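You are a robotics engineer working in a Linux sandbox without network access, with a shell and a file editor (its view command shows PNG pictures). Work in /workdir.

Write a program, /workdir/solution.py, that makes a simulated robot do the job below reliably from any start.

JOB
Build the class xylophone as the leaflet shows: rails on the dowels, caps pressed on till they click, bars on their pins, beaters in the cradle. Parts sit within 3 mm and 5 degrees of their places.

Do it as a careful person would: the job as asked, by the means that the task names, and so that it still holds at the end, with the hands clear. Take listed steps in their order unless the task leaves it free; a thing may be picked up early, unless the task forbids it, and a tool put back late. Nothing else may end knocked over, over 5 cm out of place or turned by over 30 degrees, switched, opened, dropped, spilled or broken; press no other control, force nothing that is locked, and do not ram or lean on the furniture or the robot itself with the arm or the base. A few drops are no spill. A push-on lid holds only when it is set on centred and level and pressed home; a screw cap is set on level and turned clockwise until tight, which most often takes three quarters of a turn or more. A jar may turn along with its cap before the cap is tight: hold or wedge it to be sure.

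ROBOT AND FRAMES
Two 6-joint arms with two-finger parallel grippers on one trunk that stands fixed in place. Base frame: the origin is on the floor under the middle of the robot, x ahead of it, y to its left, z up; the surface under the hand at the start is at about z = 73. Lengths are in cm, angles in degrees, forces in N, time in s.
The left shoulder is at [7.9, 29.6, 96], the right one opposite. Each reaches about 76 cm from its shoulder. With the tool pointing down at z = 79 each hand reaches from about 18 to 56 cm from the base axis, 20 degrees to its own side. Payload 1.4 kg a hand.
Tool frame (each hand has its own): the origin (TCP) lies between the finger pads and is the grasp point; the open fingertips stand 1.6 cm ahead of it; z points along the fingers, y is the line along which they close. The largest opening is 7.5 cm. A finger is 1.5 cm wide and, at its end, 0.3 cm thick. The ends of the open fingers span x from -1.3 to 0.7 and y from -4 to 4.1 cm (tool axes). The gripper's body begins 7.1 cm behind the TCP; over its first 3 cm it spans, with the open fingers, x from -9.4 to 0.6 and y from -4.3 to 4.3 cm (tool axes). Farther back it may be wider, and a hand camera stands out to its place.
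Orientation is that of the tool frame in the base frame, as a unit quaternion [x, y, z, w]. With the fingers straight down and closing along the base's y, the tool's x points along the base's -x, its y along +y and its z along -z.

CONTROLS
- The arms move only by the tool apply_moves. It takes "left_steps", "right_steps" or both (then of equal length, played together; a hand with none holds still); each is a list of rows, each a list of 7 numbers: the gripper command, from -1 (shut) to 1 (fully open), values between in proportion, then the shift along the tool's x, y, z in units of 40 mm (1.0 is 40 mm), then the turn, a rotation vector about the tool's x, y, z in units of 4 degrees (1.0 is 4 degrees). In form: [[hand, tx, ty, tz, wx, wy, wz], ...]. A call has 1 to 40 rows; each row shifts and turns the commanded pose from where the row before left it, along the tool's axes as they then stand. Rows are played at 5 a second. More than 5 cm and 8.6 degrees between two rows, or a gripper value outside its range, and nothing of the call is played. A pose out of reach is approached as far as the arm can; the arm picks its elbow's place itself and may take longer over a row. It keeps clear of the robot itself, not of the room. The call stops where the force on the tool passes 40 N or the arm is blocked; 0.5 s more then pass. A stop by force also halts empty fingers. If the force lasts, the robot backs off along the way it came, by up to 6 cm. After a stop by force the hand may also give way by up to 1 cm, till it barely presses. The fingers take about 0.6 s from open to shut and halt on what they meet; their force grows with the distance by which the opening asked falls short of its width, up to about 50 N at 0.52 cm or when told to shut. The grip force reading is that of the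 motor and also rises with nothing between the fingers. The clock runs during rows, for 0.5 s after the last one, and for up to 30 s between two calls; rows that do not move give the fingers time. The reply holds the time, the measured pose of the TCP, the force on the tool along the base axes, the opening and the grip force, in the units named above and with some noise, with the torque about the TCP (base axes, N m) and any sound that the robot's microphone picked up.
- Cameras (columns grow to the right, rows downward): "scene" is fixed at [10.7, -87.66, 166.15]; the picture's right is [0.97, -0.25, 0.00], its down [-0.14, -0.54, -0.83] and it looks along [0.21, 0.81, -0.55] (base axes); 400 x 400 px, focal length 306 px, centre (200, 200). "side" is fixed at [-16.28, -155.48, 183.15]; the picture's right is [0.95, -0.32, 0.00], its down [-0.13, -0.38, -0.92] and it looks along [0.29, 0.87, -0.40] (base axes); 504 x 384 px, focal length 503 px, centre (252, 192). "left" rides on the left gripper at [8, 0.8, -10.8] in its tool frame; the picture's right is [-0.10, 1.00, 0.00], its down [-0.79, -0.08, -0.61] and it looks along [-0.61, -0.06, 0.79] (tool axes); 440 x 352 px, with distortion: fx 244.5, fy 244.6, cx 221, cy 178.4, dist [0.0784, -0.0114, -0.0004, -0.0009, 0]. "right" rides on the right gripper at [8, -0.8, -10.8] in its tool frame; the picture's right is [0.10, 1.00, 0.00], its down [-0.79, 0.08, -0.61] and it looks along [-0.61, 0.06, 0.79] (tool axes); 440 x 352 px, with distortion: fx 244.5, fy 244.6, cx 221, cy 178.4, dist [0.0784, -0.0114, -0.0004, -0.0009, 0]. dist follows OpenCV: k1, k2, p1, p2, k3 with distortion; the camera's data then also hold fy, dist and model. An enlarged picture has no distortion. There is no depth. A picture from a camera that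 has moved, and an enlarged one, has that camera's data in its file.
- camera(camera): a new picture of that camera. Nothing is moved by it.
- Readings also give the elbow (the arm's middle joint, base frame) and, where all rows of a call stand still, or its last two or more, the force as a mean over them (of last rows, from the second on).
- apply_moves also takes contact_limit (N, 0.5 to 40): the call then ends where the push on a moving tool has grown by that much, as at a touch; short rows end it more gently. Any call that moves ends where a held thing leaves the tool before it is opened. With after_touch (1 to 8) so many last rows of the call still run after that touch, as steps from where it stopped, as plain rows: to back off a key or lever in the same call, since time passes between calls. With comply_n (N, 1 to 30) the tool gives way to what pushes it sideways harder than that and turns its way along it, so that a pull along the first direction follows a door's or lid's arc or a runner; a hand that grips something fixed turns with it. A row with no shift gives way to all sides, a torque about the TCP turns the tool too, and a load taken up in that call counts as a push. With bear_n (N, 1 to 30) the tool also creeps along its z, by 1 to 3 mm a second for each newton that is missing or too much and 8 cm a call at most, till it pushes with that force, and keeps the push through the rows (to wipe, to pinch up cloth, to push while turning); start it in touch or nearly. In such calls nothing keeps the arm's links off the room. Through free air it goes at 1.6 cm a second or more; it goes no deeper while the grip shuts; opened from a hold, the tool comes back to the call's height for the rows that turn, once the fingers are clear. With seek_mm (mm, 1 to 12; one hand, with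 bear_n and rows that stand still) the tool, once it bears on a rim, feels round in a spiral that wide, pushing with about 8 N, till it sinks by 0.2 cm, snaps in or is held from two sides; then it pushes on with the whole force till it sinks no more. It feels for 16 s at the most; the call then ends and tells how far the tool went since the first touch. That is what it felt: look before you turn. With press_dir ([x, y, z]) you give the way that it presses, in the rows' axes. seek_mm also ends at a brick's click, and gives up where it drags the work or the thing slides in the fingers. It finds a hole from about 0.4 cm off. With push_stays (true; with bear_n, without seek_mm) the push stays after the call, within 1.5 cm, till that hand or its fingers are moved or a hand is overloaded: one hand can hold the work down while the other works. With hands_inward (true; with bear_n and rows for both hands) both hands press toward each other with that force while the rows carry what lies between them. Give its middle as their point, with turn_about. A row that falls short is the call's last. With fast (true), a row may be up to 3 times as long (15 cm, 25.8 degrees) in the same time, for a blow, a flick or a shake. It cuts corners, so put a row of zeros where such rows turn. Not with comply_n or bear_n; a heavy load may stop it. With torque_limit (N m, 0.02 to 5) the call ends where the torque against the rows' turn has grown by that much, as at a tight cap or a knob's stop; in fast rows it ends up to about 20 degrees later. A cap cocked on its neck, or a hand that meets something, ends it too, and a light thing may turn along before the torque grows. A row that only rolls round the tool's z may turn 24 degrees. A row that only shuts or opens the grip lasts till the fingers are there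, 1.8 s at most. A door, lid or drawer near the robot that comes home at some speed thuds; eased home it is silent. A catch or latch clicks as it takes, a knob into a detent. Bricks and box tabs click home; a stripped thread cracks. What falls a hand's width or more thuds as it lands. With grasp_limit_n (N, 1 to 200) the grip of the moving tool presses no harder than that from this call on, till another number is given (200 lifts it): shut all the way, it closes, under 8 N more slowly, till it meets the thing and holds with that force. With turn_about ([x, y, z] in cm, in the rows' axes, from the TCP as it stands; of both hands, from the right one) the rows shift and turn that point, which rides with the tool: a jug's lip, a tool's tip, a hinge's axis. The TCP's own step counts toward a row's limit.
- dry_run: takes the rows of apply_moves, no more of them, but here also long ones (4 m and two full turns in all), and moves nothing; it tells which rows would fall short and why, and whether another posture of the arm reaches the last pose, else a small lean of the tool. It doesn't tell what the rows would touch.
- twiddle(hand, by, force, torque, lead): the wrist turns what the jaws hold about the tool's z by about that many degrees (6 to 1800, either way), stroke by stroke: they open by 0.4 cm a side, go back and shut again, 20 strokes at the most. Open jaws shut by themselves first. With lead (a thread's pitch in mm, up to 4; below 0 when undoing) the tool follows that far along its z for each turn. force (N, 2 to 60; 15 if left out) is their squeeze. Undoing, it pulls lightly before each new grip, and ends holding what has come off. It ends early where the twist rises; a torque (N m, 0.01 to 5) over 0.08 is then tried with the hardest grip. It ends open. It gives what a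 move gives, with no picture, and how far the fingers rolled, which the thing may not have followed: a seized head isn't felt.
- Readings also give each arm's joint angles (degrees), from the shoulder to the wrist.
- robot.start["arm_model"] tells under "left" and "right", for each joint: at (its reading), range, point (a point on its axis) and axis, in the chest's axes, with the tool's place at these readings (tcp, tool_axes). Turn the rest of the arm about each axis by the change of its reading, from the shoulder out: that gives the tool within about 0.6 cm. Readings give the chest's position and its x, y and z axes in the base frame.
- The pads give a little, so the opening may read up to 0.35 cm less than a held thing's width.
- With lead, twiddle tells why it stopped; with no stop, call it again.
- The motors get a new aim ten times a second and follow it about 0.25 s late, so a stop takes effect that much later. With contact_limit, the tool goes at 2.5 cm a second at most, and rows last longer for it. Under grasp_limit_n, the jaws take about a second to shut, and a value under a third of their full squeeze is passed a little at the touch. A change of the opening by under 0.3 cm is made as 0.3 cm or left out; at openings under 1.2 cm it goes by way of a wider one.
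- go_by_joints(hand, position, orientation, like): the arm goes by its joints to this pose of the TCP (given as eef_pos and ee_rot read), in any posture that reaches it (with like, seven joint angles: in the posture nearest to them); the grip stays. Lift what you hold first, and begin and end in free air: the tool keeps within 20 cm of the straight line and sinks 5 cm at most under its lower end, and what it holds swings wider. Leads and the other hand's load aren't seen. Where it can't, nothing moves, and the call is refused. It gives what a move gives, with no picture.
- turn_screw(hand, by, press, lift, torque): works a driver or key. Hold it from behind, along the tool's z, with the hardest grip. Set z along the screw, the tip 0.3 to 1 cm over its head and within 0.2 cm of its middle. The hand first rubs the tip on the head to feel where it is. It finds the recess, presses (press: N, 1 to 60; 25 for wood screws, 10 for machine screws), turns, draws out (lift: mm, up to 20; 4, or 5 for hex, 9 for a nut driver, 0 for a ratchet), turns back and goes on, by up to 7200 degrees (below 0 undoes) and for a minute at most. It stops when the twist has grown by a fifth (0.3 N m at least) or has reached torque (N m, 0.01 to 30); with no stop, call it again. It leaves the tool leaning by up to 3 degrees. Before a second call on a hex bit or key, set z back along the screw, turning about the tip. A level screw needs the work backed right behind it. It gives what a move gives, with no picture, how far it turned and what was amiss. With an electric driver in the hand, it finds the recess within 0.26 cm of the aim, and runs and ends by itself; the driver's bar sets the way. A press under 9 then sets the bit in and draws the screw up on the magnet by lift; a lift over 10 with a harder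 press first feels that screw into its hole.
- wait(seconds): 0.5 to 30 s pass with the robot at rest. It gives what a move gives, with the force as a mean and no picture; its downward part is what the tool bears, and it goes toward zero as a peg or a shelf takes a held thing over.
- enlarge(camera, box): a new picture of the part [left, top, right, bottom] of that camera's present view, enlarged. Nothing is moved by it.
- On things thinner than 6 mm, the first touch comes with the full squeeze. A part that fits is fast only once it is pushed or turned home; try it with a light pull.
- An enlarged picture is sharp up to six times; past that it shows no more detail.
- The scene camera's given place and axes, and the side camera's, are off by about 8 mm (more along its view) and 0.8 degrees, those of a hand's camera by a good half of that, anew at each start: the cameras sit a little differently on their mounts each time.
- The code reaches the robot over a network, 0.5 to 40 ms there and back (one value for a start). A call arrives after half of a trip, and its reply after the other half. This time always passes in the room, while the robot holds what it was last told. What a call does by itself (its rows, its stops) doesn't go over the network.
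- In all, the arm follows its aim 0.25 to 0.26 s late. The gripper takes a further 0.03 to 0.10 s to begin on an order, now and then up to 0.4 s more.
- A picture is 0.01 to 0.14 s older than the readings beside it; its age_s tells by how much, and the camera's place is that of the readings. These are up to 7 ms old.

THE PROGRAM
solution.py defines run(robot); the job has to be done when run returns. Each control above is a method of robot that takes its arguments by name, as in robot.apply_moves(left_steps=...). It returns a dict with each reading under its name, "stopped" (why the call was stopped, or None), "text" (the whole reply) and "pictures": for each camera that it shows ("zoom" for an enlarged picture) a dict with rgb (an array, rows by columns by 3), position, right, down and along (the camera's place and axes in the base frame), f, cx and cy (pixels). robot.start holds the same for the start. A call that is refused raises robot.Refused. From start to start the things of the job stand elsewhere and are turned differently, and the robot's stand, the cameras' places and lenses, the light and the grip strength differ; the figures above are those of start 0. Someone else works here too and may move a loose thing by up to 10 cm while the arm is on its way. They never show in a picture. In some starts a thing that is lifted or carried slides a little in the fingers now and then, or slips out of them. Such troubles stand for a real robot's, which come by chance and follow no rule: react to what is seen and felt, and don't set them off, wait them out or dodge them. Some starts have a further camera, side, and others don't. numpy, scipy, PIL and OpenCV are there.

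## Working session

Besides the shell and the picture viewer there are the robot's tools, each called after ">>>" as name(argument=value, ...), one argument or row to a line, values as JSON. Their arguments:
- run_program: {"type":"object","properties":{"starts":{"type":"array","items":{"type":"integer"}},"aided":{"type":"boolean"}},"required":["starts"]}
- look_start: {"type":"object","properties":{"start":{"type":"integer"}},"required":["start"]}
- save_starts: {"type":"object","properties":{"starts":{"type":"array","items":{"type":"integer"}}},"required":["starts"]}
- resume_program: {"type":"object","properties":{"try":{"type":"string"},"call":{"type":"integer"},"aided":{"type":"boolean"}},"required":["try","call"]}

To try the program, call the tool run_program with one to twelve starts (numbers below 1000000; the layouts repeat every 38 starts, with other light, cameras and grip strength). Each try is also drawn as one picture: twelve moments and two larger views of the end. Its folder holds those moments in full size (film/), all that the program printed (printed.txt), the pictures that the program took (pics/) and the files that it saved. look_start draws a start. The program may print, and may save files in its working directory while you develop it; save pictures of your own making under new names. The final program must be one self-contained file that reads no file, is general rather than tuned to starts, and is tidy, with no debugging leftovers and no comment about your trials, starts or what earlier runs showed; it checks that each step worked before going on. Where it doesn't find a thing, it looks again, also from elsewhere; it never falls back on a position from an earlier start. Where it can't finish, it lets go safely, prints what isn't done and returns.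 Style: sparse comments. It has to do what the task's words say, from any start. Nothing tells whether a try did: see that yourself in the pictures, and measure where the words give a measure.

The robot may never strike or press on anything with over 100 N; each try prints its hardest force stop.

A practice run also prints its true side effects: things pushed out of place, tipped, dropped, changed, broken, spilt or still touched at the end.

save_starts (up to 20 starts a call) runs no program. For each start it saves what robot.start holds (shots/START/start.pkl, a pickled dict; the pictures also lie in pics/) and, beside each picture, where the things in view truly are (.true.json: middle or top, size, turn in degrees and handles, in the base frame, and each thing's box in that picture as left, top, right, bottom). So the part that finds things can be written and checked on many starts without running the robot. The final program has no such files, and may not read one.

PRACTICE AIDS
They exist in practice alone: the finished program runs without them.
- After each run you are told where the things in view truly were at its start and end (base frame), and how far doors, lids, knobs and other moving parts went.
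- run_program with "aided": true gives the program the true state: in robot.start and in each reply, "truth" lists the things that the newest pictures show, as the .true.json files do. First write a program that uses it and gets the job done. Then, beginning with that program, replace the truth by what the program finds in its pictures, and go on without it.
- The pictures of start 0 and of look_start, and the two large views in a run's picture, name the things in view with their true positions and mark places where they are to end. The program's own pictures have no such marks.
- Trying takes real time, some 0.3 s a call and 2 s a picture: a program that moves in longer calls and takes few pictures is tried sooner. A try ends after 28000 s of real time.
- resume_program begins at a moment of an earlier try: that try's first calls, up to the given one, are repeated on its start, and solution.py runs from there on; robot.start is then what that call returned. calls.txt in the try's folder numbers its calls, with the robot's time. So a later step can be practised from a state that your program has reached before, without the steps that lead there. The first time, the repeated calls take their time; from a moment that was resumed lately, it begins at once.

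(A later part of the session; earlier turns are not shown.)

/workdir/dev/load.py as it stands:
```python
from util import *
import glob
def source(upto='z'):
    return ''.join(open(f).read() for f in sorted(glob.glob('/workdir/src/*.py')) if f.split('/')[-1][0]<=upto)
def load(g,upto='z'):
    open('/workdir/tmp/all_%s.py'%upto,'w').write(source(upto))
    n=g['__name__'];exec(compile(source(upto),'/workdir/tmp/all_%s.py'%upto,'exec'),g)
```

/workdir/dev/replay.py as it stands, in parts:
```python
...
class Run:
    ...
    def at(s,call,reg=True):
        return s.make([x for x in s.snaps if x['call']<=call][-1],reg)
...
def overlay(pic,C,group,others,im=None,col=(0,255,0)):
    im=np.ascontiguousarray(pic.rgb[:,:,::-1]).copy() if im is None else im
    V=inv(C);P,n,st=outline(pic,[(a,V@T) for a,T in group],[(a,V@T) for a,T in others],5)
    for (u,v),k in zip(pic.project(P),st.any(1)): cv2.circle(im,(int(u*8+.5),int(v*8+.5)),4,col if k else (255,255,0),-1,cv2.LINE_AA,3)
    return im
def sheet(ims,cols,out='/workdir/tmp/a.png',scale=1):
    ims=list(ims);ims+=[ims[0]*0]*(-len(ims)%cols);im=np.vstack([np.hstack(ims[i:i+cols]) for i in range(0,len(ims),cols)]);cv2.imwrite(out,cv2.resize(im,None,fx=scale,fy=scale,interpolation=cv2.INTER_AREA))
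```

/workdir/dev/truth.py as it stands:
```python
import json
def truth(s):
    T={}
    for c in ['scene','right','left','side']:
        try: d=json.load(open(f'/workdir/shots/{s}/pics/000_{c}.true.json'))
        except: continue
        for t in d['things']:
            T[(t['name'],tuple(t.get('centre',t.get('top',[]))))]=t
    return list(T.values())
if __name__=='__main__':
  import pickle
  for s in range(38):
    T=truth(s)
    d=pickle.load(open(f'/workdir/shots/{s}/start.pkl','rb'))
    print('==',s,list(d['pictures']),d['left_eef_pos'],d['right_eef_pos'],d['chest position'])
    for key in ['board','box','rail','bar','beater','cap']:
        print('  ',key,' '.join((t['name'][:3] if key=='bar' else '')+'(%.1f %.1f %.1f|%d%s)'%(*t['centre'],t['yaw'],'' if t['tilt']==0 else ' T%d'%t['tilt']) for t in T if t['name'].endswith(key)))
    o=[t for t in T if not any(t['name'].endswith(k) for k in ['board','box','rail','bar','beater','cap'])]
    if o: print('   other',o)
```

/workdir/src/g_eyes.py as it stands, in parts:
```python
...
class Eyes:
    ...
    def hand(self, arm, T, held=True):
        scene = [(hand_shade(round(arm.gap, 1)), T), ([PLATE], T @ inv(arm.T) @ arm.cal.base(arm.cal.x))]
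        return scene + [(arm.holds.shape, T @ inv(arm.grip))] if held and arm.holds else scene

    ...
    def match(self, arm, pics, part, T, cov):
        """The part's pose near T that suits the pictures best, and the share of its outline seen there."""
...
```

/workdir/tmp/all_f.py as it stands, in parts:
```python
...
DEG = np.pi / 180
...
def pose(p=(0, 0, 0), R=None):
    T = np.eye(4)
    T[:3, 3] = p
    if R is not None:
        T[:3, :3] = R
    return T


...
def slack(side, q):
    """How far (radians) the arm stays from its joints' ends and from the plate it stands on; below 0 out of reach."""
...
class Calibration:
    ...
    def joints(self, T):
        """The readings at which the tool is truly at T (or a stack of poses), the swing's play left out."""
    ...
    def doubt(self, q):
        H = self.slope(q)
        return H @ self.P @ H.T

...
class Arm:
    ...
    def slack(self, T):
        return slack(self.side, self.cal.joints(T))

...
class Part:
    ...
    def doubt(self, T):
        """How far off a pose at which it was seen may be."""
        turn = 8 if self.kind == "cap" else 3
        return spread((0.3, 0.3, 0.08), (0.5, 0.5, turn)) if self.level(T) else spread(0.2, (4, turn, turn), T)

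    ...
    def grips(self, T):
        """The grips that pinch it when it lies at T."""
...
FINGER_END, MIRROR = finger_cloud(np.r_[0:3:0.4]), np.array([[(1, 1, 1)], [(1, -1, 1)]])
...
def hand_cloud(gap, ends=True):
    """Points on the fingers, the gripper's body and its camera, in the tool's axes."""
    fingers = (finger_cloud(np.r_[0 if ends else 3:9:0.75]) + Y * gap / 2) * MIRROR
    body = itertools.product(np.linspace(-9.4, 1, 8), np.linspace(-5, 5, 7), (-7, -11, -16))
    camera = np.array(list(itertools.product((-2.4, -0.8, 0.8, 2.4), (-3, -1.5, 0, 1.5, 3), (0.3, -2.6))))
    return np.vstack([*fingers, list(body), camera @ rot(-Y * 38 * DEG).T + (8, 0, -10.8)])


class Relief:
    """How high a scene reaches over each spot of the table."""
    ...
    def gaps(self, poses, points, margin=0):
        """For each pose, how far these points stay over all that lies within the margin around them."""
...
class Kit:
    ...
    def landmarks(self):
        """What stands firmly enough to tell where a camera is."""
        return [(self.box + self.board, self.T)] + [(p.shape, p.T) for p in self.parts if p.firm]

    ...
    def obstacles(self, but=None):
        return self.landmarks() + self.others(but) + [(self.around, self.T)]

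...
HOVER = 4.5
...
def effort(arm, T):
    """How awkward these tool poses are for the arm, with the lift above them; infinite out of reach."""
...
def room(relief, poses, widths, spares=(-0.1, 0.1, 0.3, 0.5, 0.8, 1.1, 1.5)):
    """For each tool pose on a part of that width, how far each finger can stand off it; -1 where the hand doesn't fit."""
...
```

View /workdir/tmp/a.png

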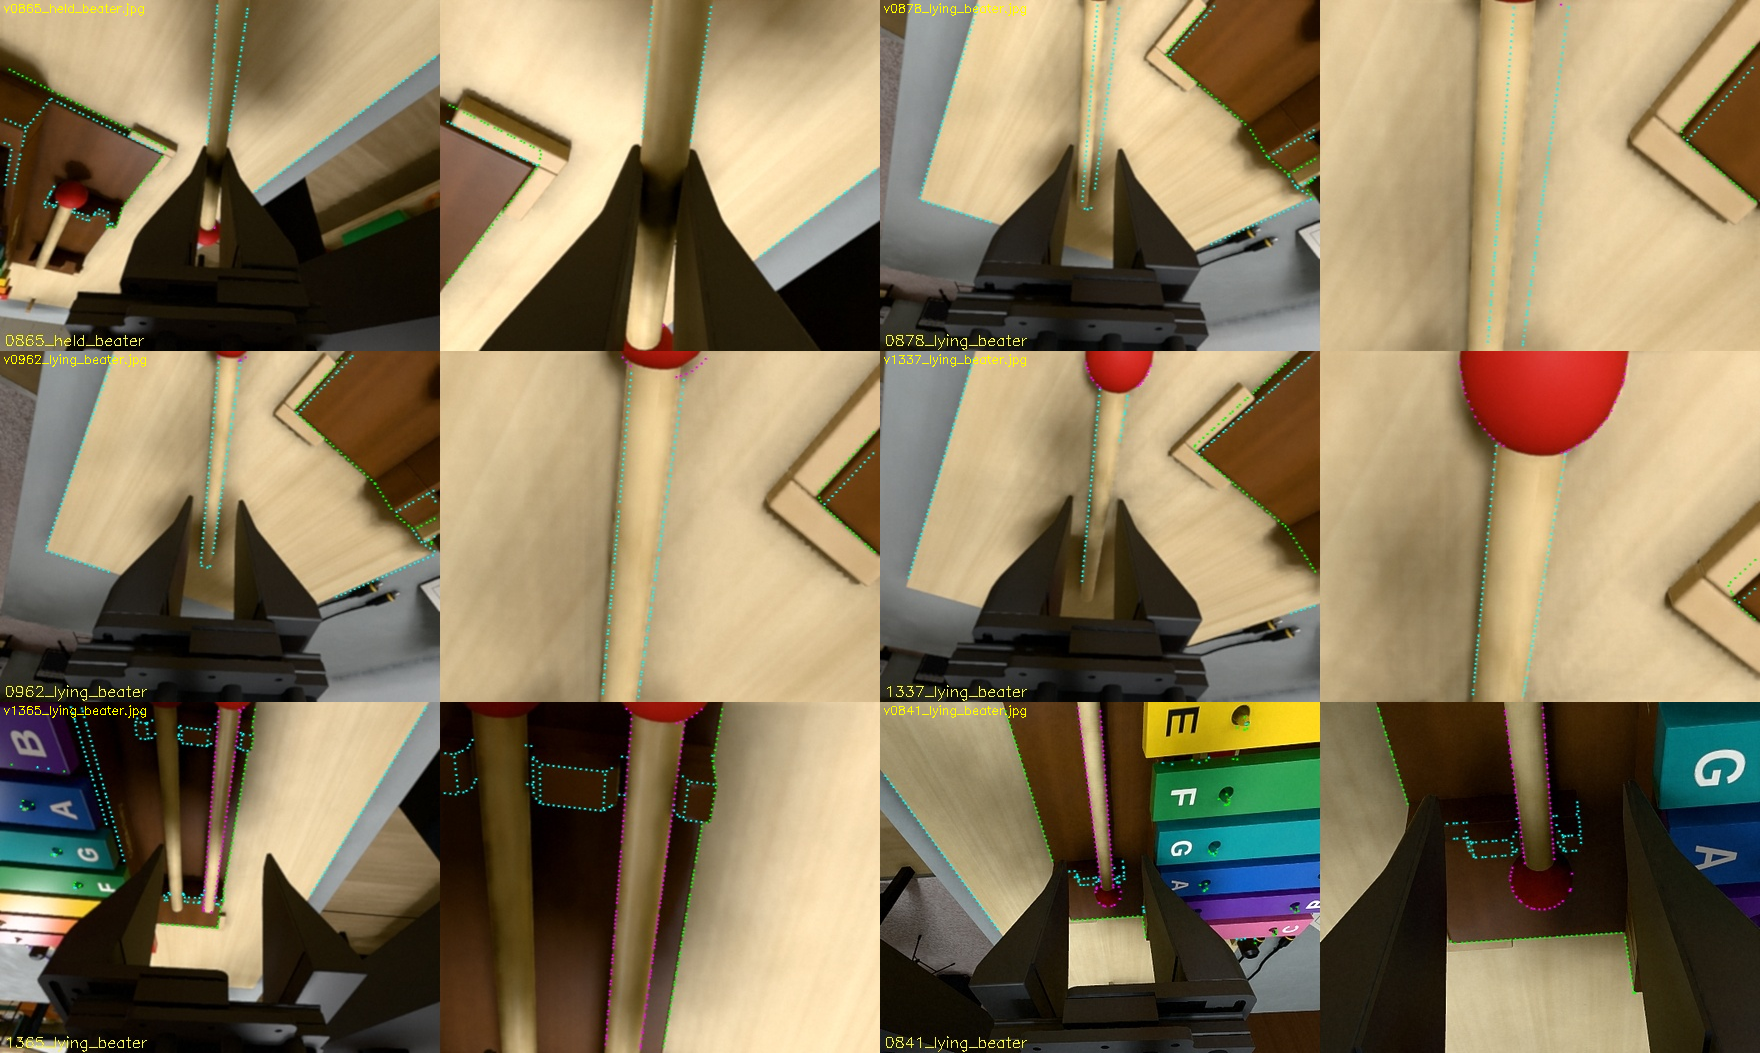

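```bash
cd /workdir/runs/028_start257; cat printed.txt | cut -c1-1500; grep -v 'step z\|bear\|  reg \|fingers\|missing\|LOOK' log.txt | awk -F'[][ ]' '$2>=60 && $2<=900' | cut -c1-200 | head -90
```

```text
rai@212 rai@371 [377 rail has moved] lose rail [471 rail has moved] lose rail [562 rail has moved] lose rail [653 rail has moved] [661 rail has moved] lose rail [752 rail has moved] lose rail [838 rail has moved] set0 cap@920 cap@971 cap@1018 cap@1067 red@1114 [1116 right hand fell short at row 16 (row 16: arm w] ora@1178 yel@1225 gre@1269 tea@1312 blu@1356 set0 pur@1429 pin@1470 set0 bea@1541 bea@1588 | looks 157 real 2244
[78 147]   detect rail 0.56 box [-21.93 -23.5    1.44] up [0. 0. 1.] truth-est [ 1.53 -0.   -1.67] yaw -97/83.0 tilt 20
[87 161]   detect rail 0.57 box [-21.38 -21.98   2.16] up [0. 0. 1.] truth-est [ 0.98 -1.52 -2.4 ] yaw -97/83.3 tilt 20
[167 333]   detect rail 0.55 box [-21.58 -22.68   1.22] up [0.11 0.11 0.99] truth-est [ 1.03 -0.64 -1.44] yaw -97/82.4 tilt 20
[246 496]   detect rail 0.60 box [-21.66 -22.75   1.44] up [0.12 0.11 0.99] truth-est [ 1.11 -0.54 -1.66] yaw -97/82.6 tilt 20
[327 669]   detect rail 0.66 box [-20.99 -22.84   1.51] up [ 0.12 -0.37  0.92] truth-est [ 1.17 -0.56 -1.62] yaw -97/82.3 tilt 20
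[327 669] PICK rail right at [27.93 -5.53 74.19] up [ 0. -0.  1.] pitch 5 yaw -0 cost 1.8 open 3.6+1.0 to [50.75 -5.5  78.2 ] up [0. 0. 1.] cpu 32
[333 678]   see lying rail 1 [0.76]  [-0.01  0.01 -0.04] [ 0.07 -0.39  0.12] box [-14.58  -0.03  -0.05] tilt 0.5 truth-est [ 1.39 -0.47  0.02] yaw -90/90.1 tilt 0
[341 684]   see lying rail 1 [0.77]  [ 0.01 -0.01 -0.  ] [-0.06 -0.45 -0.02] box [-14.57  -0.04  -0.06] tilt 0.9 truth-est [ 1.39 -0.46  0.02] yaw -90/90.1 tilt 0
[343 688] PUT rail [8.25 0.   4.  ]
[348 696]   see held rail 1 [0.81] [-0.03 -0.02  0.06] [0.14 0.4  0.04] box [ 8.36 -0.47  8.36] tilt 0.1
[357 703]   see held rail 1 [0.83] [-0.01  0.    0.03] [0.13 0.08 0.07] box [ 8.15 -0.11  6.32] tilt 1.2
[365 708]   see held rail 1 [0.85] [ 0.05  0.01 -0.06] [-0.33 -0.39 -0.15] box [8.23 0.01 4.02] tilt 0.1
[371 714]   see lying rail 1 [0.87]  [-0.04  0.03  0.03] [-0.07  0.19 -0.06] box [8.22 0.03 4.03] tilt 0.2 truth-est [ 1.28 -0.43 -0.06] yaw -94/86.4 tilt 0
[371 714] PICK rail right at [ 21.51 -28.34  75.71] up [ 0.12 -0.37  0.92] pitch -15 yaw -8 cost 5.0 open 3.6+1.0 to [28.34  3.5  74.72] up [ 0.   -0.57  0.82] cpu 1
[377 724]   see lying rail 1 [0.86]  [-0.32  0.04 -1.32] [-1.98  2.05  1.35] box [-21.31 -22.8    0.19] tilt 20.4 truth-est [ 1.44 -0.64 -0.33] yaw -97/83.5 tilt 20
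[377 724] TROUBLE the rail has moved
[379 730] LOSE rail
[385 737]   detect rail 0.62 box [-21.72 -22.73   0.8 ] up [0.08 0.08 0.99] truth-est [ 1.22 -0.62 -1.03] yaw -97/82.9 tilt 20
[461 883]   detect rail 0.59 box [-21.65 -22.45   1.2 ] up [0.08 0.03 1.  ] truth-est [ 1.22 -0.91 -1.42] yaw -97/82.9 tilt 20
[465 888]   detect rail 0.64 box [-21.15 -22.95   1.47] up [ 0.14 -0.29  0.95] truth-est [ 1.22 -0.4  -1.62] yaw -97/82.5 tilt 20
[465 888] PICK rail right at [ 21.35 -28.45  75.67] up [ 0.14 -0.29  0.95] pitch -10 yaw -7 cost 4.2 open 3.6+1.0 to [ 28.5 -14.5  74.2] up [0. 0. 1.] cpu 30
[471 896]   see lying rail 1 [0.75]  [-0.2  -0.07 -1.03] [-6.38 -5.11 -0.11] box [-21.35 -23.02   0.44] tilt 23.0 truth-est [ 1.55 -0.49 -0.55] yaw -97/82.9 tilt 20
[471 896] TROUBLE the rail has moved
[473 901] LOSE rail
[482 915]   detect rail 0.68 box [-21.69 -22.83   1.3 ] up [0.12 0.09 0.99] truth-est [ 1.17 -0.48 -1.52] yaw -97/82.7 tilt 20
[552 1042]   detect rail 0.59 box [-21.8  -22.37   0.83] up [0.05 0.17 0.99] truth-est [ 1.15 -1.02 -1.05] yaw -97/83.0 tilt 20
[556 1047]   detect rail 0.65 box [-21.08 -22.87   1.5 ] up [ 0.12 -0.31  0.94] truth-est [ 1.18 -0.52 -1.64] yaw -97/82.4 tilt 20
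[556 1047] PICK rail right at [ 21.42 -28.37  75.7 ] up [ 0.12 -0.31  0.94] pitch -10 yaw -8 cost 4.1 open 3.6+1.0 to [ 28.5 -14.5  74.2] up [0. 0. 1.] cpu 30
[562 1055]   see lying rail 1 [0.7]  [-0.24 -0.13 -0.91] [-5.07 -7.23 -0.02] box [-21.32 -23.     0.59] tilt 26.4 truth-est [ 1.6  -0.51 -0.67] yaw -97/83.1 tilt 20
[562 1055] TROUBLE the rail has moved
[564 1059] LOSE rail
[569 1067]   detect rail 0.57 box [-21.58 -22.39   2.09] up [0. 0. 1.] truth-est [ 1.18 -1.11 -2.32] yaw -97/83.1 tilt 20
[573 1074]   detect rail 0.65 box [-21.64 -22.66   1.49] up [0.11 0.09 0.99] truth-est [ 1.13 -0.66 -1.71] yaw -97/82.8 tilt 20
[643 1201]   detect rail 0.55 box [-21.69 -22.82   1.18] up [0.13 0.03 0.99] truth-est [ 1.26 -0.48 -1.4 ] yaw -97/82.9 tilt 20
[647 1207]   detect rail 0.64 box [-21.1  -22.84   1.54] up [ 0.12 -0.3   0.95] truth-est [ 1.18 -0.54 -1.69] yaw -97/82.5 tilt 20
[647 1207] PICK rail right at [ 21.4  -28.34  75.74] up [ 0.12 -0.3   0.95] pitch -10 yaw -8 cost 4.0 open 3.6+1.0 to [ 28.5 -14.5  74.2] up [0. 0. 1.] cpu 30
[653 1215]   see lying rail 1 [0.71]  [-0.22 -0.19 -0.85] [-5.02 -9.89 -0.27] box [-21.32 -23.03   0.69] tilt 28.0 truth-est [ 1.64 -0.48 -0.75] yaw -97/83.2 tilt 20
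[653 1215] TROUBLE the rail has moved
[655 1219] PICK rail right at [ 21.18 -28.53  74.89] up [ 0.06 -0.47  0.88] pitch -20 yaw -7 cost 5.2 open 3.6+1.0 to [ 28.34 -14.5   74.72] up [ 0.   -0.57  0.82] cpu 1
[661 1224]   see lying rail 1 [0.86]  [ 0.06  0.04 -0.8 ] [-0.46  8.29  0.03] box [-21.26 -22.99  -0.11] tilt 19.7 truth-est [ 1.38 -0.53 -0.04] yaw -97/82.8 tilt 20
[661 1224] TROUBLE the rail has moved
[663 1230] LOSE rail
[668 1236]   detect rail 0.62 box [-21.72 -23.38   1.01] up [0. 0. 1.] truth-est [ 1.32 -0.12 -1.25] yaw -97/83.1 tilt 20
[672 1243]   detect rail 0.64 box [-21.72 -22.57   1.1 ] up [0.07 0.21 0.98] truth-est [ 1.02 -0.78 -1.3 ] yaw -97/82.7 tilt 20
[688 1272]   detect rail 0.69 box [-21.96 -23.59   1.51] up [ 0. -0.  1.] truth-est [ 1.56  0.1  -1.74] yaw -97/82.7 tilt 20
[746 1378]   detect rail 0.61 box [-21.19 -22.79   1.45] up [ 0.11 -0.24  0.96] truth-est [ 1.17 -0.59 -1.63] yaw -97/82.8 tilt 20
[746 1378] PICK rail right at [ 21.31 -28.29  75.65] up [ 0.11 -0.24  0.96] pitch -10 yaw -7 cost 3.8 open 3.6+1.0 to [ 28.5 -14.5  74.2] up [0. 0. 1.] cpu 30
[752 1386]   see lying rail 1 [0.73]  [-0.15 -0.27 -1.14] [-6.11 -7.16 -0.58] box [-21.34 -23.06   0.31] tilt 21.8 truth-est [ 1.51 -0.48 -0.44] yaw -97/82.7 tilt 20
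[752 1386] TROUBLE the rail has moved
[754 1390] LOSE rail
[759 1397]   detect rail 0.57 box [-21.52 -21.93   2.09] up [0. 0. 1.] truth-est [ 1.12 -1.56 -2.32] yaw -97/83.1 tilt 20
[763 1404]   detect rail 0.65 box [-21.62 -22.5    1.06] up [0.05 0.13 0.99] truth-est [ 1.03 -0.89 -1.28] yaw -97/82.9 tilt 20
[832 1532]   detect rail 0.66 box [-21.19 -22.73   1.64] up [ 0.13 -0.33  0.94] truth-est [ 1.32 -0.64 -1.78] yaw -97/82.7 tilt 20
[832 1532] PICK rail right at [ 21.31 -28.23  75.84] up [ 0.13 -0.33  0.94] pitch -15 yaw -7 cost 5.1 open 3.6+1.0 to [28.34  3.5  74.72] up [ 0.   -0.57  0.82] cpu 28
[838 1540]   see lying rail 1 [0.74]  [-0.13 -0.11 -1.16] [-4.19 -1.96  0.23] box [-21.33 -22.84   0.49] tilt 22.0 truth-est [ 1.5  -0.63 -0.61] yaw -97/83.2 tilt 20
[838 1540] TROUBLE the rail has moved
[840 1544] PICK rail right at [ 21.17 -28.34  74.69] up [ 0.07 -0.37  0.93] pitch -5 yaw -7 cost 5.7 open 3.6+0.9 to [ 28.5 -14.5  74.2] up [0. 0. 1.] cpu 1
[846 1550]   detect rail 0.66 box [-21.59 -22.51   0.76] up [0.11 0.04 0.99] truth-est [ 1.15 -0.81 -0.99] yaw -97/82.7 tilt 20
[846 1550]   see lying rail 1 [0.74]  [ 0.08 -0.15 -0.37] [-0.24  2.42 -0.09] box [-21.25 -22.99   0.12] tilt 19.5 truth-est [ 1.36 -0.49 -0.26] yaw -97/83.0 tilt 20
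[859 1564]   see lying rail 0 [0.0]  [0. 0. 0.] [0. 0. 0.] box [-21.25 -22.99   0.12] tilt 19.5 truth-est [ 1.36 -0.49 -0.26] yaw -97/83.0 tilt 20
[861 1568] SET rail [-14.  -9.   0.]
[866 1574]   see held rail 1 [0.81] [-0.22 -0.17  0.1 ] [-1.61  0.74  0.12] box [-14.    -9.11   4.26] tilt 1.2
[876 1585] PICK rail right at [ 28.5 -14.5  74.2] up [0. 0. 1.] pitch -0 yaw -0 cost 0.3 open 3.6+1.0 to [42.73 -5.5  78.2 ] up [0. 0. 1.] cpu 0
[883 1592]   see lying rail 1 [0.76]  [-0.03 -0.13 -0.03] [ 0.13 -0.4   0.21] box [-14.03  -9.13  -0.03] tilt 0.4 truth-est [ 1.34 -0.46 -0.01] yaw -90/90.2 tilt 0
[891 1598]   detect rail 0.64 box [-14.14 -10.9    0.08] up [ 0. -0.  1.] truth-est [ 1.44  1.3  -0.12] yaw -90/90.2 tilt 0
[891 1598]   see lying rail 1 [0.75]  [-0.06  0.07  0.06] [-0.07 -0.48 -0.03] box [-14.1   -9.06   0.03] tilt 0.9 truth-est [ 1.42 -0.54 -0.06] yaw -90/90.2 tilt 0
[893 1602] PUT rail [0.23 0.   4.  ]
[898 1610]   see held rail 1 [0.89] [-0.03  0.01  0.07] [-0.05  0.84  0.01] box [ 0.23 -0.04  7.92] tilt 1.1
```

```bash
cd /workdir/runs/028_start255; cat printed.txt | cut -c1-1500; grep -v 'step z\|bear\|  reg \|fingers\|missing\|LOOK' log.txt | tail -22 | cut -c1-200; cd ../028_start241; cat printed.txt | cut -c1-600;  grep -v 'step z\|bear\|  reg \|fingers\|missing\|LOOK' log.txt | grep rail | tail -20 | cut -c1-200; cat ../../dev/t50.py
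```

```text
Not finished: the cap can't be taken where it lies. Still to be fitted: cap, red bar, orange bar, yellow bar, green bar, teal bar, blue bar, purple bar, pink bar, beater, beater.
rai@70 rai@111 cap@158 cap@205 [213 cap has moved] cap@264 set0 cap@343 lose cap lose cap lose cap [354 cap can't be taken where it lies] | looks 10 real 722
[248 357]   see held cap 1 [0.78, 0.82, 0.84] [ 0.01 -0.   -0.01] [-0.02  0.02 -0.  ] box [  7.49 -15.64   6.82] tilt 1.1
[258 366]   see held cap 1 [1.0] [-0.01  0.01 -0.  ] [-0.04  0.1  -0.  ] box [  7.21 -15.71   5.42] tilt 0.7
[261 371]    REPLY {'heard': 'snap'}
[264 376] PICK cap right at [ 44.01 -42.94  74.22] up [0. 0. 1.] pitch 10 yaw -13 cost 2.5 open 1.6+1.3 to [35.5 -9.5 74.2] up [0. 0. 1.] cpu 13
[270 396]   see lying cap 1 [0.98]  [-0.1  -0.01  0.04] [0.01 0.07 0.  ] box [ -8.59 -36.45   0.06] tilt 0.1 truth-est [ 1.49  0.55 -0.06] yaw 53/167.5 tilt 0
[280 403]   see lying cap 1 [0.81]  [-0.05 -0.03 -0.05] [-0.03 -0.07  0.  ] box [ -8.64 -36.49   0.02] tilt 0.1 truth-est [ 1.54  0.58 -0.01] yaw 53/167.5 tilt 0
[282 406] SET cap [-17.  -3.   0.]
[287 416]   see held cap 1 [1.0] [-0.02  0.03 -0.  ] [ 0.22  0.12 -0.  ] box [-16.9   -3.17   4.65] tilt 0.8
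[293 423] PICK cap left at [35.5 -9.5 74.2] up [0. 0. 1.] pitch 15 yaw -60 cost 0.4 open 1.6+1.5 to [51.75  9.2  79.35] up [0. 0. 1.] cpu 11
[300 451]   see lying cap 1 [1.0]  [-0.1   0.13  0.05] [0.05 0.05 0.  ] box [-17.1   -2.87   0.05] tilt 0.1 truth-est [ 1.39  0.47 -0.04] yaw -175/-60.0 tilt 0
[309 458]   see lying cap 1 [1.0]  [-0.09 -0.12 -0.  ] [ 0.   -0.05 -0.  ] box [-17.19  -2.99   0.04] tilt 0.1 truth-est [ 1.49  0.59 -0.04] yaw -175/-60.0 tilt 0
[311 461] PUT cap [-0.75 15.7   5.15]
[316 467]   see held cap 1 [0.55, 0.51, 0.56] [-0.    0.   -0.01] [0. 0. 0.] box [-0.8  15.74  8.23] tilt 0.4
[326 474]   see held cap 1 [0.62, 0.57, 0.55] [0.   0.   0.01] [0.   0.02 0.  ] box [-0.6  15.65  6.89] tilt 0.5
[336 482]   see held cap 1 [0.93] [-0.02  0.    0.01] [0.04 0.1  0.  ] box [-0.8  15.71  5.33] tilt 0.3
[340 489]    REPLY {'heard': 'snap'}
[343 494] LOSE cap
[349 511]   detect cap 1.15 box [16.79 24.96 -0.41] up [ 1. -0.  0.] truth-est [1.4  0.44 0.01] yaw 118/30.8 tilt 88
[349 511] LOSE cap
[354 526]   detect cap 1.08 box [16.88 24.97 -0.42] up [ 1.  0. -0.] truth-est [1.31 0.43 0.02] yaw 118/-149.3 tilt 88
[354 526] LOSE cap
[354 526] TROUBLE the cap can't be taken where it lies
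Not finished: the rail isn't found. Still to be fitted: rail, cap, cap, cap, cap, red bar, orange bar, yellow bar, green bar, teal bar, blue bar, purple bar, pink bar, beater, beater.
rai@210 rai@417 [577 rail isn't found] | looks 102 real 936
[16 16]   detect rail 0.87 box [-16.41   5.97   0.02] up [-0. -0.  1.] truth-est [-0.59  1.53 -0.05] yaw -95/85.1 tilt 0
[41 69]   detect rail 0.64 box [-23.13  -5.34   0.23] up [-0.   -0.71 -0.71] truth-est [-0.58  1.44  0.06] yaw -90/90.1 tilt 135
[370 756] PICK rail right at [28.09 -6.53 74.22] up [-0. -0.  1.] pitch 5 yaw -5 cost 1.6 open 3.6+1.0 to [ 52.75 -12.5   78.2 ] up [0. 0. 1.] cpu 28
[377 768]   see lying rail 1 [0.75]  [ 0.04  0.03 -0.08] [ 0.13 -0.34  0.1 ] box [-16.37   6.    -0.06] tilt 0.4 truth-est [-0.62  1.5   0.03] yaw -95/85.2 tilt 0
[386 776]   see lying rail 1 [0.75]  [0.01 0.01 0.  ] [-0.04 -0.1   0.02] box [-16.36   6.01  -0.06] tilt 0.5 truth-est [-0.63  1.5   0.02] yaw -95/85.3 tilt 0
[388 779] PUT rail [8.25 0.   4.  ]
[393 788]   see held rail 1 [0.84] [-0.09 -0.01  0.04] [ 0.03  0.88 -0.01] box [ 8.26 -0.29  8.2 ] tilt 1.0
[400 792]   see held rail 1 [0.81] [ 0.01 -0.   -0.02] [-0.03 -0.05  0.  ] box [ 7.98 -0.1   6.49] tilt 0.8
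[411 800]   see held rail 1 [0.86] [ 0.02  0.01 -0.  ] [-0.03 -0.28 -0.03] box [ 8.21 -0.02  4.1 ] tilt 0.5
[417 806]   see lying rail 1 [0.88]  [-0.07 -0.01  0.09] [-0.06  0.19 -0.01] box [ 8.19 -0.01  4.09] tilt 0.2 truth-est [-0.59  1.51 -0.13] yaw -94/86.4 tilt 0
[467 898]   detect rail 0.59 box [-23.19  -5.41   0.25] up [ 0.   -0.71 -0.71] truth-est [-0.52  1.51  0.04] yaw -90/90.1 tilt 135
[577 1136] TROUBLE the rail isn't found
from fake import *
k=int(sys.argv[1]);kit=kit_from(globals(),truth(k));r=Rob(k);arms=[Arm(r,h) for h in('left','right')]
np.set_printoptions(precision=2,suppress=True,linewidth=200)
steps=list(kit.steps())
for spec in sys.argv[2:]:
    i,x,y,yaw,ax,deg,*z=spec.split(',');p=kit.parts[int(i)];old=p.T
    p.T=kit.T@flat(float(x),float(y),float(z[0]) if z else 0,float(yaw)*DEG)@p.lying(pose(R=rot(dict(X=X,Y=Y)[ax]*float(deg)*DEG)))
    saved=[(q.T,q.fitted) for q in kit.parts]
    for j in range(int(i)): kit.parts[j].T=kit.T@steps[j][1];kit.parts[j].fitted=True
    t0=time.time();m=plan(kit,arms,p,kit.T@steps[int(i)][1]@p.turns)
    print(spec,p.kind,'%.1fs'%(time.time()-t0),m and '%s cost %.1f w %.2f sq %d lean %.0f -> %.0f up %s at %s'%(m.arm.hand,m.cost,m.grip.width,m.grip.square,np.arccos(-(p.T@m.grip.pose)[2,2])/DEG,np.arccos(-(m.target@m.grip.pose)[2,2])/DEG,m.target[2,:3],apply(inv(kit.T),m.target[:3,3])))
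    for q,(T,f) in zip(kit.parts,saved): q.T,q.fitted=T,f
    p.T=old
```

```bash
cd /workdir; ls shots | tr '\n' ' '; cat dev/fake.py
```

```text
0 1 10 11 12 13 14 15 16 17 18 19 2 20 21 22 23 24 25 26 27 28 29 3 30 31 32 33 34 35 36 37 4 5 6 7 8 9 from load import *
import time
from truth import truth
def kit_from(G,Ts):
    globals().update({k:v for k,v in G.items() if not k.startswith('__')})
    kit=Kit();b=[t for t in Ts if 'beater' in t['name']]
    kit.T=flat(round((b[0]['centre'][0]-.95-3.9)/5)*5+3.9,round(np.mean([t['centre'][1] for t in b])),74.2)
    for t in [t for t in Ts if 'yaw' in t]:
        n,c,yaw=t['name'],t['centre'],t['yaw']*DEG
        kind=n.split()[0] if n.endswith('bar') else n.split()[-1]
        p=next((p for p in kit.parts if p.kind==kind and p.T is None),None)
        if p is None: continue
        z=74.2 if t['foot_top_z'][0]>73.6 else 73.
        p.T=flat(c[0]-.85,c[1],c[2]) if kind=='beater' else flat(c[0],c[1],z,yaw+(kind in BARS)*90*DEG)
    return kit
class Rob:
    Refused=Exception
    def go_by_joints(s,**k): raise Exception
    def __init__(s,k): s.start=pickle.load(open(f'/workdir/shots/{k}/start.pkl','rb'))
def one(k):
    kit=kit_from(globals(),truth(k));r=Rob(k);arms=[Arm(r,h) for h in('left','right')];t0=time.time();out=[]
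    for kind,place in kit.steps():
        ps=[p for p in kit.parts if p.kind==kind and not p.fitted and p.T is not None]
        if not ps: out.append(kind+'?');continue
        tg=kit.T@place@ps[0].turns
        for it in range(4):
            ms=[(plan(kit,arms,p,tg),p) for p in ps];ms=[m for m in ms if m[0]]
            if not ms: out.append(kind+' FAIL');ps[0].T=tg[0];ps[0].fitted=True;break
            m,p=min(ms,key=lambda m:m[0].cost);T=m.target@m.grip.pose
            a=m.arm
            try:
                a.q=a.cal.joints(tool([27,46*a.side,96]));route(kit,a,shifted(p.T@m.grip.pose,Z*HOVER))
                a.q=a.cal.joints(shifted(p.T@m.grip.pose,Z*2.5));a.holds=p;a.grip=m.grip.pose;a.gap=a.opening=m.grip.width
                route(kit,a,shifted(T,Z*(p.guide+2)));e=''
            except Trouble: e='NOWAY'
            a.holds=None;el=a.cal.joints(shifted(T,Z*2))[2]/DEG
            if hidden(a,p.T@m.grip.pose,apply(p.T,p.mark)): e+='H'
            if m.grip.spares.min()<.4: e+='t%.2f'%m.grip.spares.min()
            if el<-45: e+='e%d'%el
            ln=np.arccos(-T[2,2])/DEG
            if e or m.cost>2.5 or ln>30: out.append('%s:%s%d/%.1f%s'%(kind[:3],m.arm.hand[0],ln,m.cost,e))
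            p.T=m.target
            if np.abs(tg-m.target).max((1,2)).min()<1e-6: p.fitted=True;break
            out.append('>')
    return '%d %s %.0fs %s'%(k,kit.T[:2,3],time.time()-t0,' '.join(out))
load(globals(),'f')
if __name__=='__main__':
    import multiprocessing as mp
    for r in mp.Pool(2).imap(one,list(map(int,sys.argv[1:])) or range(38)): print(r,flush=True)
```

```bash
cd /workdir/dev; cat > t51.py <<'E'
from replay import *
r=Run('028_start257');e,a,pics=r.at(661);kit=e.kit
p=[p for p in kit.parts if p.kind=='rail' and not p.fitted][0]
T,s=e.match(a,pics,p,p.T,p.doubt(p.T));print(s,T[:3,3],T[2,:3]);p.T=T
relief=Relief(kit.obstacles(p))
g=p.grips(T);print(len(g.cost))
ef=effort(a,T@g.pose);fr=room(relief,T@g.pose,g.width)
q=a.cal.joints(T@g.pose);sl=slack(a.side,q);q2=a.cal.joints(pose(Z*HOVER)@T@g.pose);sl2=slack(a.side,q2)
for k in np.argsort(-np.minimum(sl,sl2))[:25]:
    P=T@g.pose[k];print('w %.2f sq %d cost %.1f eff %.1f room %s slack %.1f %.1f'%(g.width[k],g.square[k],g.cost[k],ef[k],fr[k],sl[k]/DEG,sl2[k]/DEG),P[:3,3],P[:3,2],q[k]/DEG)
print(np.isfinite(ef).sum(),(np.isfinite(ef)&(fr.min(1)>-1)).sum())
sheet([overlay(x,a.T@a.eye,[(p.shape,T)],kit.landmarks()+e.hand(a,a.T)) for x in pics],2,scale=1.6)
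E
python3 t51.py
```

```text
0.8649717514124293 [ 21.24 -28.49  74.09] [ 0.03 -0.34  0.94]
237
w 3.59 sq 1 cost 0.3 eff 1.7 room [-1. -1.] slack 27.0 27.6 [ 21.97 -22.22  77.51] [-0.57  0.1  -0.82] [  9.87  41.76  27.56  52.02 -12.11  16.27]
w 3.59 sq 1 cost 0.3 eff 1.2 room [-1. -1.] slack 26.6 31.1 [ 21.88 -22.21  77.54] [-0.49  0.09 -0.87] [ 10.47  36.97  32.07  47.23 -11.18  17.73]
w 3.59 sq 1 cost 0.2 eff 1.7 room [-1. -1.] slack 25.9 27.7 [ 21.57 -25.4   77.41] [-0.57  0.1  -0.82] [ 3.78 41.16 29.55 51.5  -8.62 11.19]
w 3.59 sq 1 cost 0.2 eff 1.2 room [-1. -1.] slack 25.6 27.8 [ 21.48 -25.39  77.44] [-0.49  0.09 -0.87] [ 4.17 36.3  34.08 46.75 -8.04 12.19]
w 3.59 sq 1 cost 0.3 eff 0.8 room [-1. -1.] slack 25.4 31.2 [ 21.78 -22.2   77.56] [-0.42  0.08 -0.91] [ 11.19  32.19  36.59  42.45 -10.14  19.23]
w 3.59 sq 1 cost 0.6 eff 1.2 room [-1. -1.] slack 24.3 24.4 [ 21.08 -28.58  77.34] [-0.49  0.09 -0.87] [-2.44 36.02 35.2  46.48 -4.68  6.46]
w 3.59 sq 1 cost 0.2 eff 0.8 room [-1. -1.] slack 24.3 25.8 [ 21.38 -25.38  77.46] [-0.42  0.08 -0.91] [ 4.64 31.43 38.63 42.01 -7.39 13.21]
w 3.59 sq 1 cost 0.6 eff 1.7 room [-1. -1.] slack 24.2 24.2 [ 21.17 -28.59  77.31] [-0.57  0.1  -0.82] [-2.58 40.91 30.66 51.19 -4.91  5.98]
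w 3.59 sq 1 cost 0.3 eff 0.6 room [-1. -1.] slack 23.4 30.2 [ 21.68 -22.19  77.57] [-0.34  0.07 -0.94] [12.04 27.44 41.09 37.69 -8.96 20.77]
w 3.59 sq 1 cost 0.2 eff 1.2 room [-1. -1.] slack 20.8 20.9 [ 20.68 -31.76  77.24] [-0.49  0.09 -0.87] [-9.2  36.12 35.42 46.39 -1.2   0.65]
w 3.59 sq 1 cost 0.2 eff 1.7 room [-1. -1.] slack 20.7 20.7 [ 20.77 -31.77  77.21] [-0.57  0.1  -0.82] [-9.08 41.01 30.87 51.09 -1.09  0.7 ]
w 3.59 sq 1 cost 0.3 eff 0.4 room [-1. -1.] slack 20.5 24.3 [ 21.58 -22.17  77.56] [-0.25  0.06 -0.97] [13.04 22.72 45.59 32.97 -7.63 22.38]
w 3.59 sq 1 cost 0.6 eff 0.8 room [-1. -1.] slack 17.7 17.9 [ 20.98 -28.57  77.36] [-0.42  0.08 -0.91] [-2.26 31.11 39.78 41.76 -4.41  6.95]
w 3.59 sq 1 cost 0.3 eff 0.8 room [-1.   1.5] slack 17.4 17.5 [ 20.18 -34.93  77.16] [-0.42  0.08 -0.91] [-16.34  31.72  39.3   41.76   1.75  -5.73]
w 3.59 sq 1 cost 0.3 eff 1.2 room [-1.   1.5] slack 17.2 17.3 [ 20.28 -34.94  77.14] [-0.49  0.09 -0.87] [-15.91  36.58  34.73  46.48   2.26  -5.12]
w 3.59 sq 1 cost 0.2 eff 0.6 room [-1. -1.] slack 17.1 17.3 [ 21.28 -25.37  77.47] [-0.34  0.07 -0.94] [ 5.2  26.57 43.2  37.27 -6.64 14.28]
w 3.59 sq 1 cost 0.3 eff 1.7 room [-1.   1.5] slack 17.0 17.1 [ 20.37 -34.95  77.11] [-0.57  0.1  -0.82] [-15.54  41.44  30.2   51.19   2.71  -4.54]
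w 3.59 sq 1 cost 0.3 eff 0.3 room [-1. -1.] slack 16.7 17.9 [ 21.47 -22.16  77.54] [-0.17  0.05 -0.98] [14.23 18.05 50.06 28.28 -6.11 24.05]
w 3.59 sq 1 cost 0.2 eff 0.8 room [-1. -1.] slack 16.2 16.3 [ 20.58 -31.75  77.26] [-0.42  0.08 -0.91] [-9.32 31.21 40.   41.68 -1.32  0.59]
w 3.59 sq 1 cost 0.3 eff 0.6 room [-1.   1.5] slack 12.4 12.5 [ 20.08 -34.92  77.16] [-0.34  0.07 -0.94] [-16.83  26.85  43.88  37.04   1.18  -6.36]
w 3.59 sq 1 cost 0.3 eff 0.2 room [-1. -1.] slack 11.9 12.1 [ 21.37 -22.14  77.51] [-0.08  0.04 -1.  ] [15.62 13.44 54.51 23.65 -4.37 25.81]
w 3.59 sq 1 cost 0.2 eff 0.6 room [-1. -1.] slack 8.9 9.1 [ 21.18 -25.36  77.46] [-0.25  0.06 -0.97] [ 5.87 21.7  47.77 32.54 -5.79 15.4 ]
w 3.59 sq 1 cost 0.6 eff 0.8 room [-1. -1.] slack 8.4 8.6 [ 20.88 -28.55  77.36] [-0.34  0.07 -0.94] [-2.04 26.18 44.38 37.03 -4.1   7.47]
w 3.59 sq 1 cost 0.3 eff 0.6 room [-1. -1.] slack 6.9 7.1 [ 21.26 -22.13  77.46] [ 0.    0.03 -1.  ] [17.25  8.91 58.91 19.08 -2.39 27.66]
w 3.59 sq 1 cost 0.2 eff 1.0 room [-1. -1.] slack 6.7 6.9 [ 20.48 -31.74  77.26] [-0.34  0.07 -0.94] [-9.46 26.28 44.61 36.96 -1.46  0.53]
34 0
```

View /workdir/tmp/a.png

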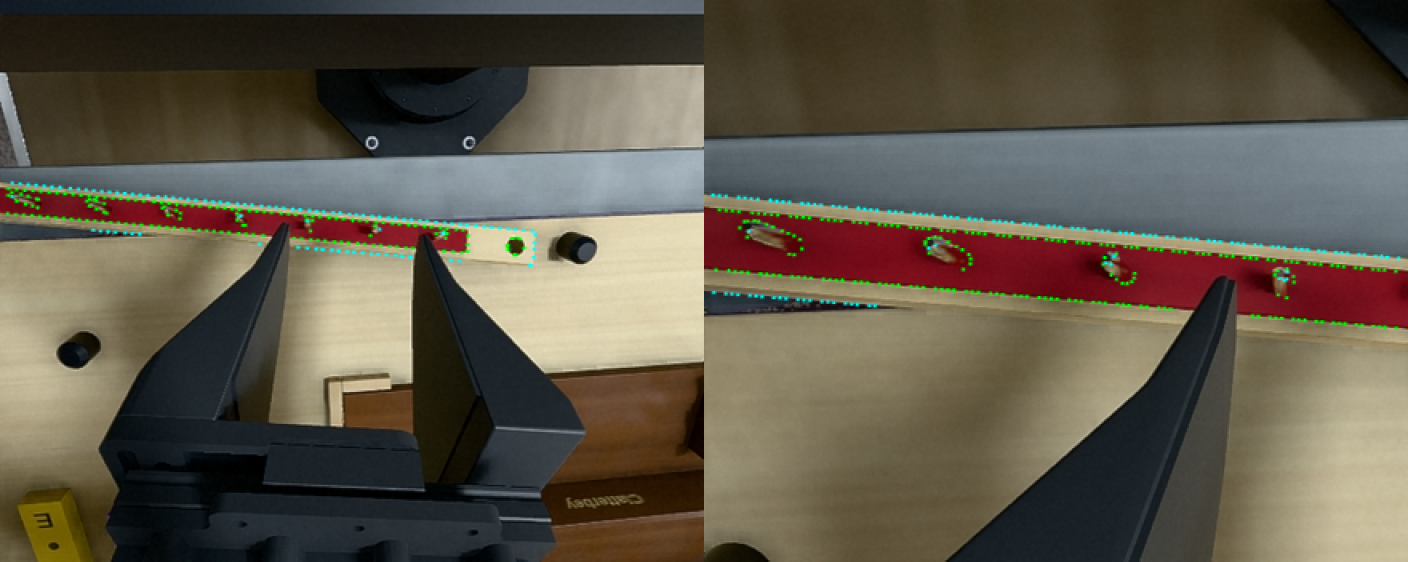

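```bash
cd /workdir/dev; cat >> t51.py <<'E'
for q in kit.parts: print(q.kind,q.fitted,None if q.T is None else (q.T[:3,3],q.T[2,:3]))
k=np.argsort(-np.minimum(sl,sl2))[20];P=T@g.pose[k]
print(relief.gaps(P,hand_cloud(4.59,False),.5),relief.gaps(P,(FINGER_END+Y*1.8)*MIRROR))
E
python3 t51.py | tail -18; grep 'detect' ../runs/028_start257/log.txt | grep -v 'detect rail' | head -30 | cut -c1-170
```

```text
34 0
rail True (array([50.75, -5.5 , 78.2 ]), array([0., 0., 1.]))
rail False (array([ 21.24, -28.49,  74.09]), array([ 0.03, -0.34,  0.94]))
cap False (array([36.53, 16.58, 74.2 ]), array([ 0., -0.,  1.]))
cap False (array([23.31, -8.83, 74.22]), array([0., 0., 1.]))
cap False (array([30.15, 28.84, 74.22]), array([ 0., -0.,  1.]))
cap False (array([ 27.62, -36.36,  74.2 ]), array([ 0., -0.,  1.]))
red False (array([ 21.76, -25.22,  75.5 ]), array([ 0.03, -0.93, -0.37]))
orange False (array([45.34, 25.08, 74.22]), array([ 0., -0.,  1.]))
yellow False (array([ 45.34, -40.91,  74.2 ]), array([-0.,  0.,  1.]))
green False (array([23.3 , 20.94, 74.21]), array([ 0., -0.,  1.]))
teal False (array([ 45.35, -26.24,  74.21]), array([ 0., -0.,  1.]))
blue False (array([45.21, 29.94, 74.21]), array([ 0., -0.,  1.]))
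purple False (array([ 45.27, -35.96,  74.17]), array([ 0., -0.,  1.]))
pink False (array([48.12, 16.27, 74.2 ]), array([-0., -0.,  1.]))
beater False (array([42.59, 34.72, 76.12]), array([ 0., -0.,  1.]))
beater False (array([ 42.65, -45.69,  76.09]), array([0., 0., 1.]))
2.072595443382667 [-0.86 -0.86]
[19 18]   detect cap 1.03 box [-5.97 22.08 -0.  ] up [ 0. -0.  1.] truth-est [ 1.37 -0.58  0.  ] yaw 132/-161.4 tilt 0
[20 18]   detect cap 1.13 box [-19.19  -3.33   0.02] up [0. 0. 1.] truth-est [ 1.39 -0.47 -0.02] yaw -12/120.1 tilt 0
[21 18]   detect red 0.99 box [-20.74 -19.72   1.3 ] up [ 0.03 -0.93 -0.37] truth-est [25.44 -6.45 -0.6 ] yaw -90/82.6 tilt 0
[21 18]   detect orange 0.94 box [ 2.84 30.58  0.02] up [ 0. -0.  1.] truth-est [ 1.36 -0.58 -0.07] yaw -90/179.9 tilt 0
[21 18]   detect green 0.97 box [-19.2   26.44   0.01] up [ 0. -0.  1.] truth-est [ 1.4  -0.64 -0.06] yaw -14/76.5 tilt 0
[21 18]   detect pink 0.96 box [ 5.62 21.77 -0.  ] up [-0. -0.  1.] truth-est [ 1.38 -0.57 -0.05] yaw -81/-170.5 tilt 0
[26 39]   detect cap 1.13 box [-12.35  34.34   0.02] up [ 0. -0.  1.] truth-est [ 1.55 -0.44 -0.02] yaw -9/-164.5 tilt 0
[26 39]   detect blue 1.02 box [ 2.71 35.44  0.01] up [ 0. -0.  1.] truth-est [ 1.49 -0.54 -0.06] yaw -90/-179.5 tilt 0
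[31 51]   detect beater 1.00 box [ 0.09 40.22  1.92] up [ 0. -0.  1.] truth-est [ 1.47 -0.53 -0.02] yaw 91/0.2 tilt 90
[44 69]   detect cap 1.12 box [-14.88 -30.86   0.  ] up [ 0. -0.  1.] truth-est [ 1.48 -0.64 -0.  ] yaw 36/119.0 tilt 0
[44 69]   detect purple 0.98 box [  2.77 -30.46  -0.03] up [ 0. -0.  1.] truth-est [ 1.43 -0.54 -0.02] yaw -90/179.6 tilt 0
[48 81]   detect yellow 1.00 box [  2.84 -35.41  -0.  ] up [-0.  0.  1.] truth-est [ 1.36 -0.49 -0.05] yaw -90/179.9 tilt 0
[48 81]   detect teal 0.72 box [  2.86 -20.71   0.01] up [ 0.   -0.01  1.  ] truth-est [ 1.34 -0.49 -0.06] yaw -90/-179.2 tilt 0
[52 94]   detect teal 0.91 box [  2.85 -20.74   0.01] up [ 0. -0.  1.] truth-est [ 1.35 -0.46 -0.06] yaw -90/-179.7 tilt 0
[53 94]   detect beater 1.00 box [  0.15 -40.19   1.89] up [0. 0. 1.] truth-est [ 1.31 -0.5   0.01] yaw 91/-0.2 tilt 90
[1122 1856]   detect red 0.90 box [  2.8  -25.81   0.01] up [-0.  0.  1.] truth-est [ 1.4  -0.29 -0.06] yaw -90/178.7 tilt 0
```

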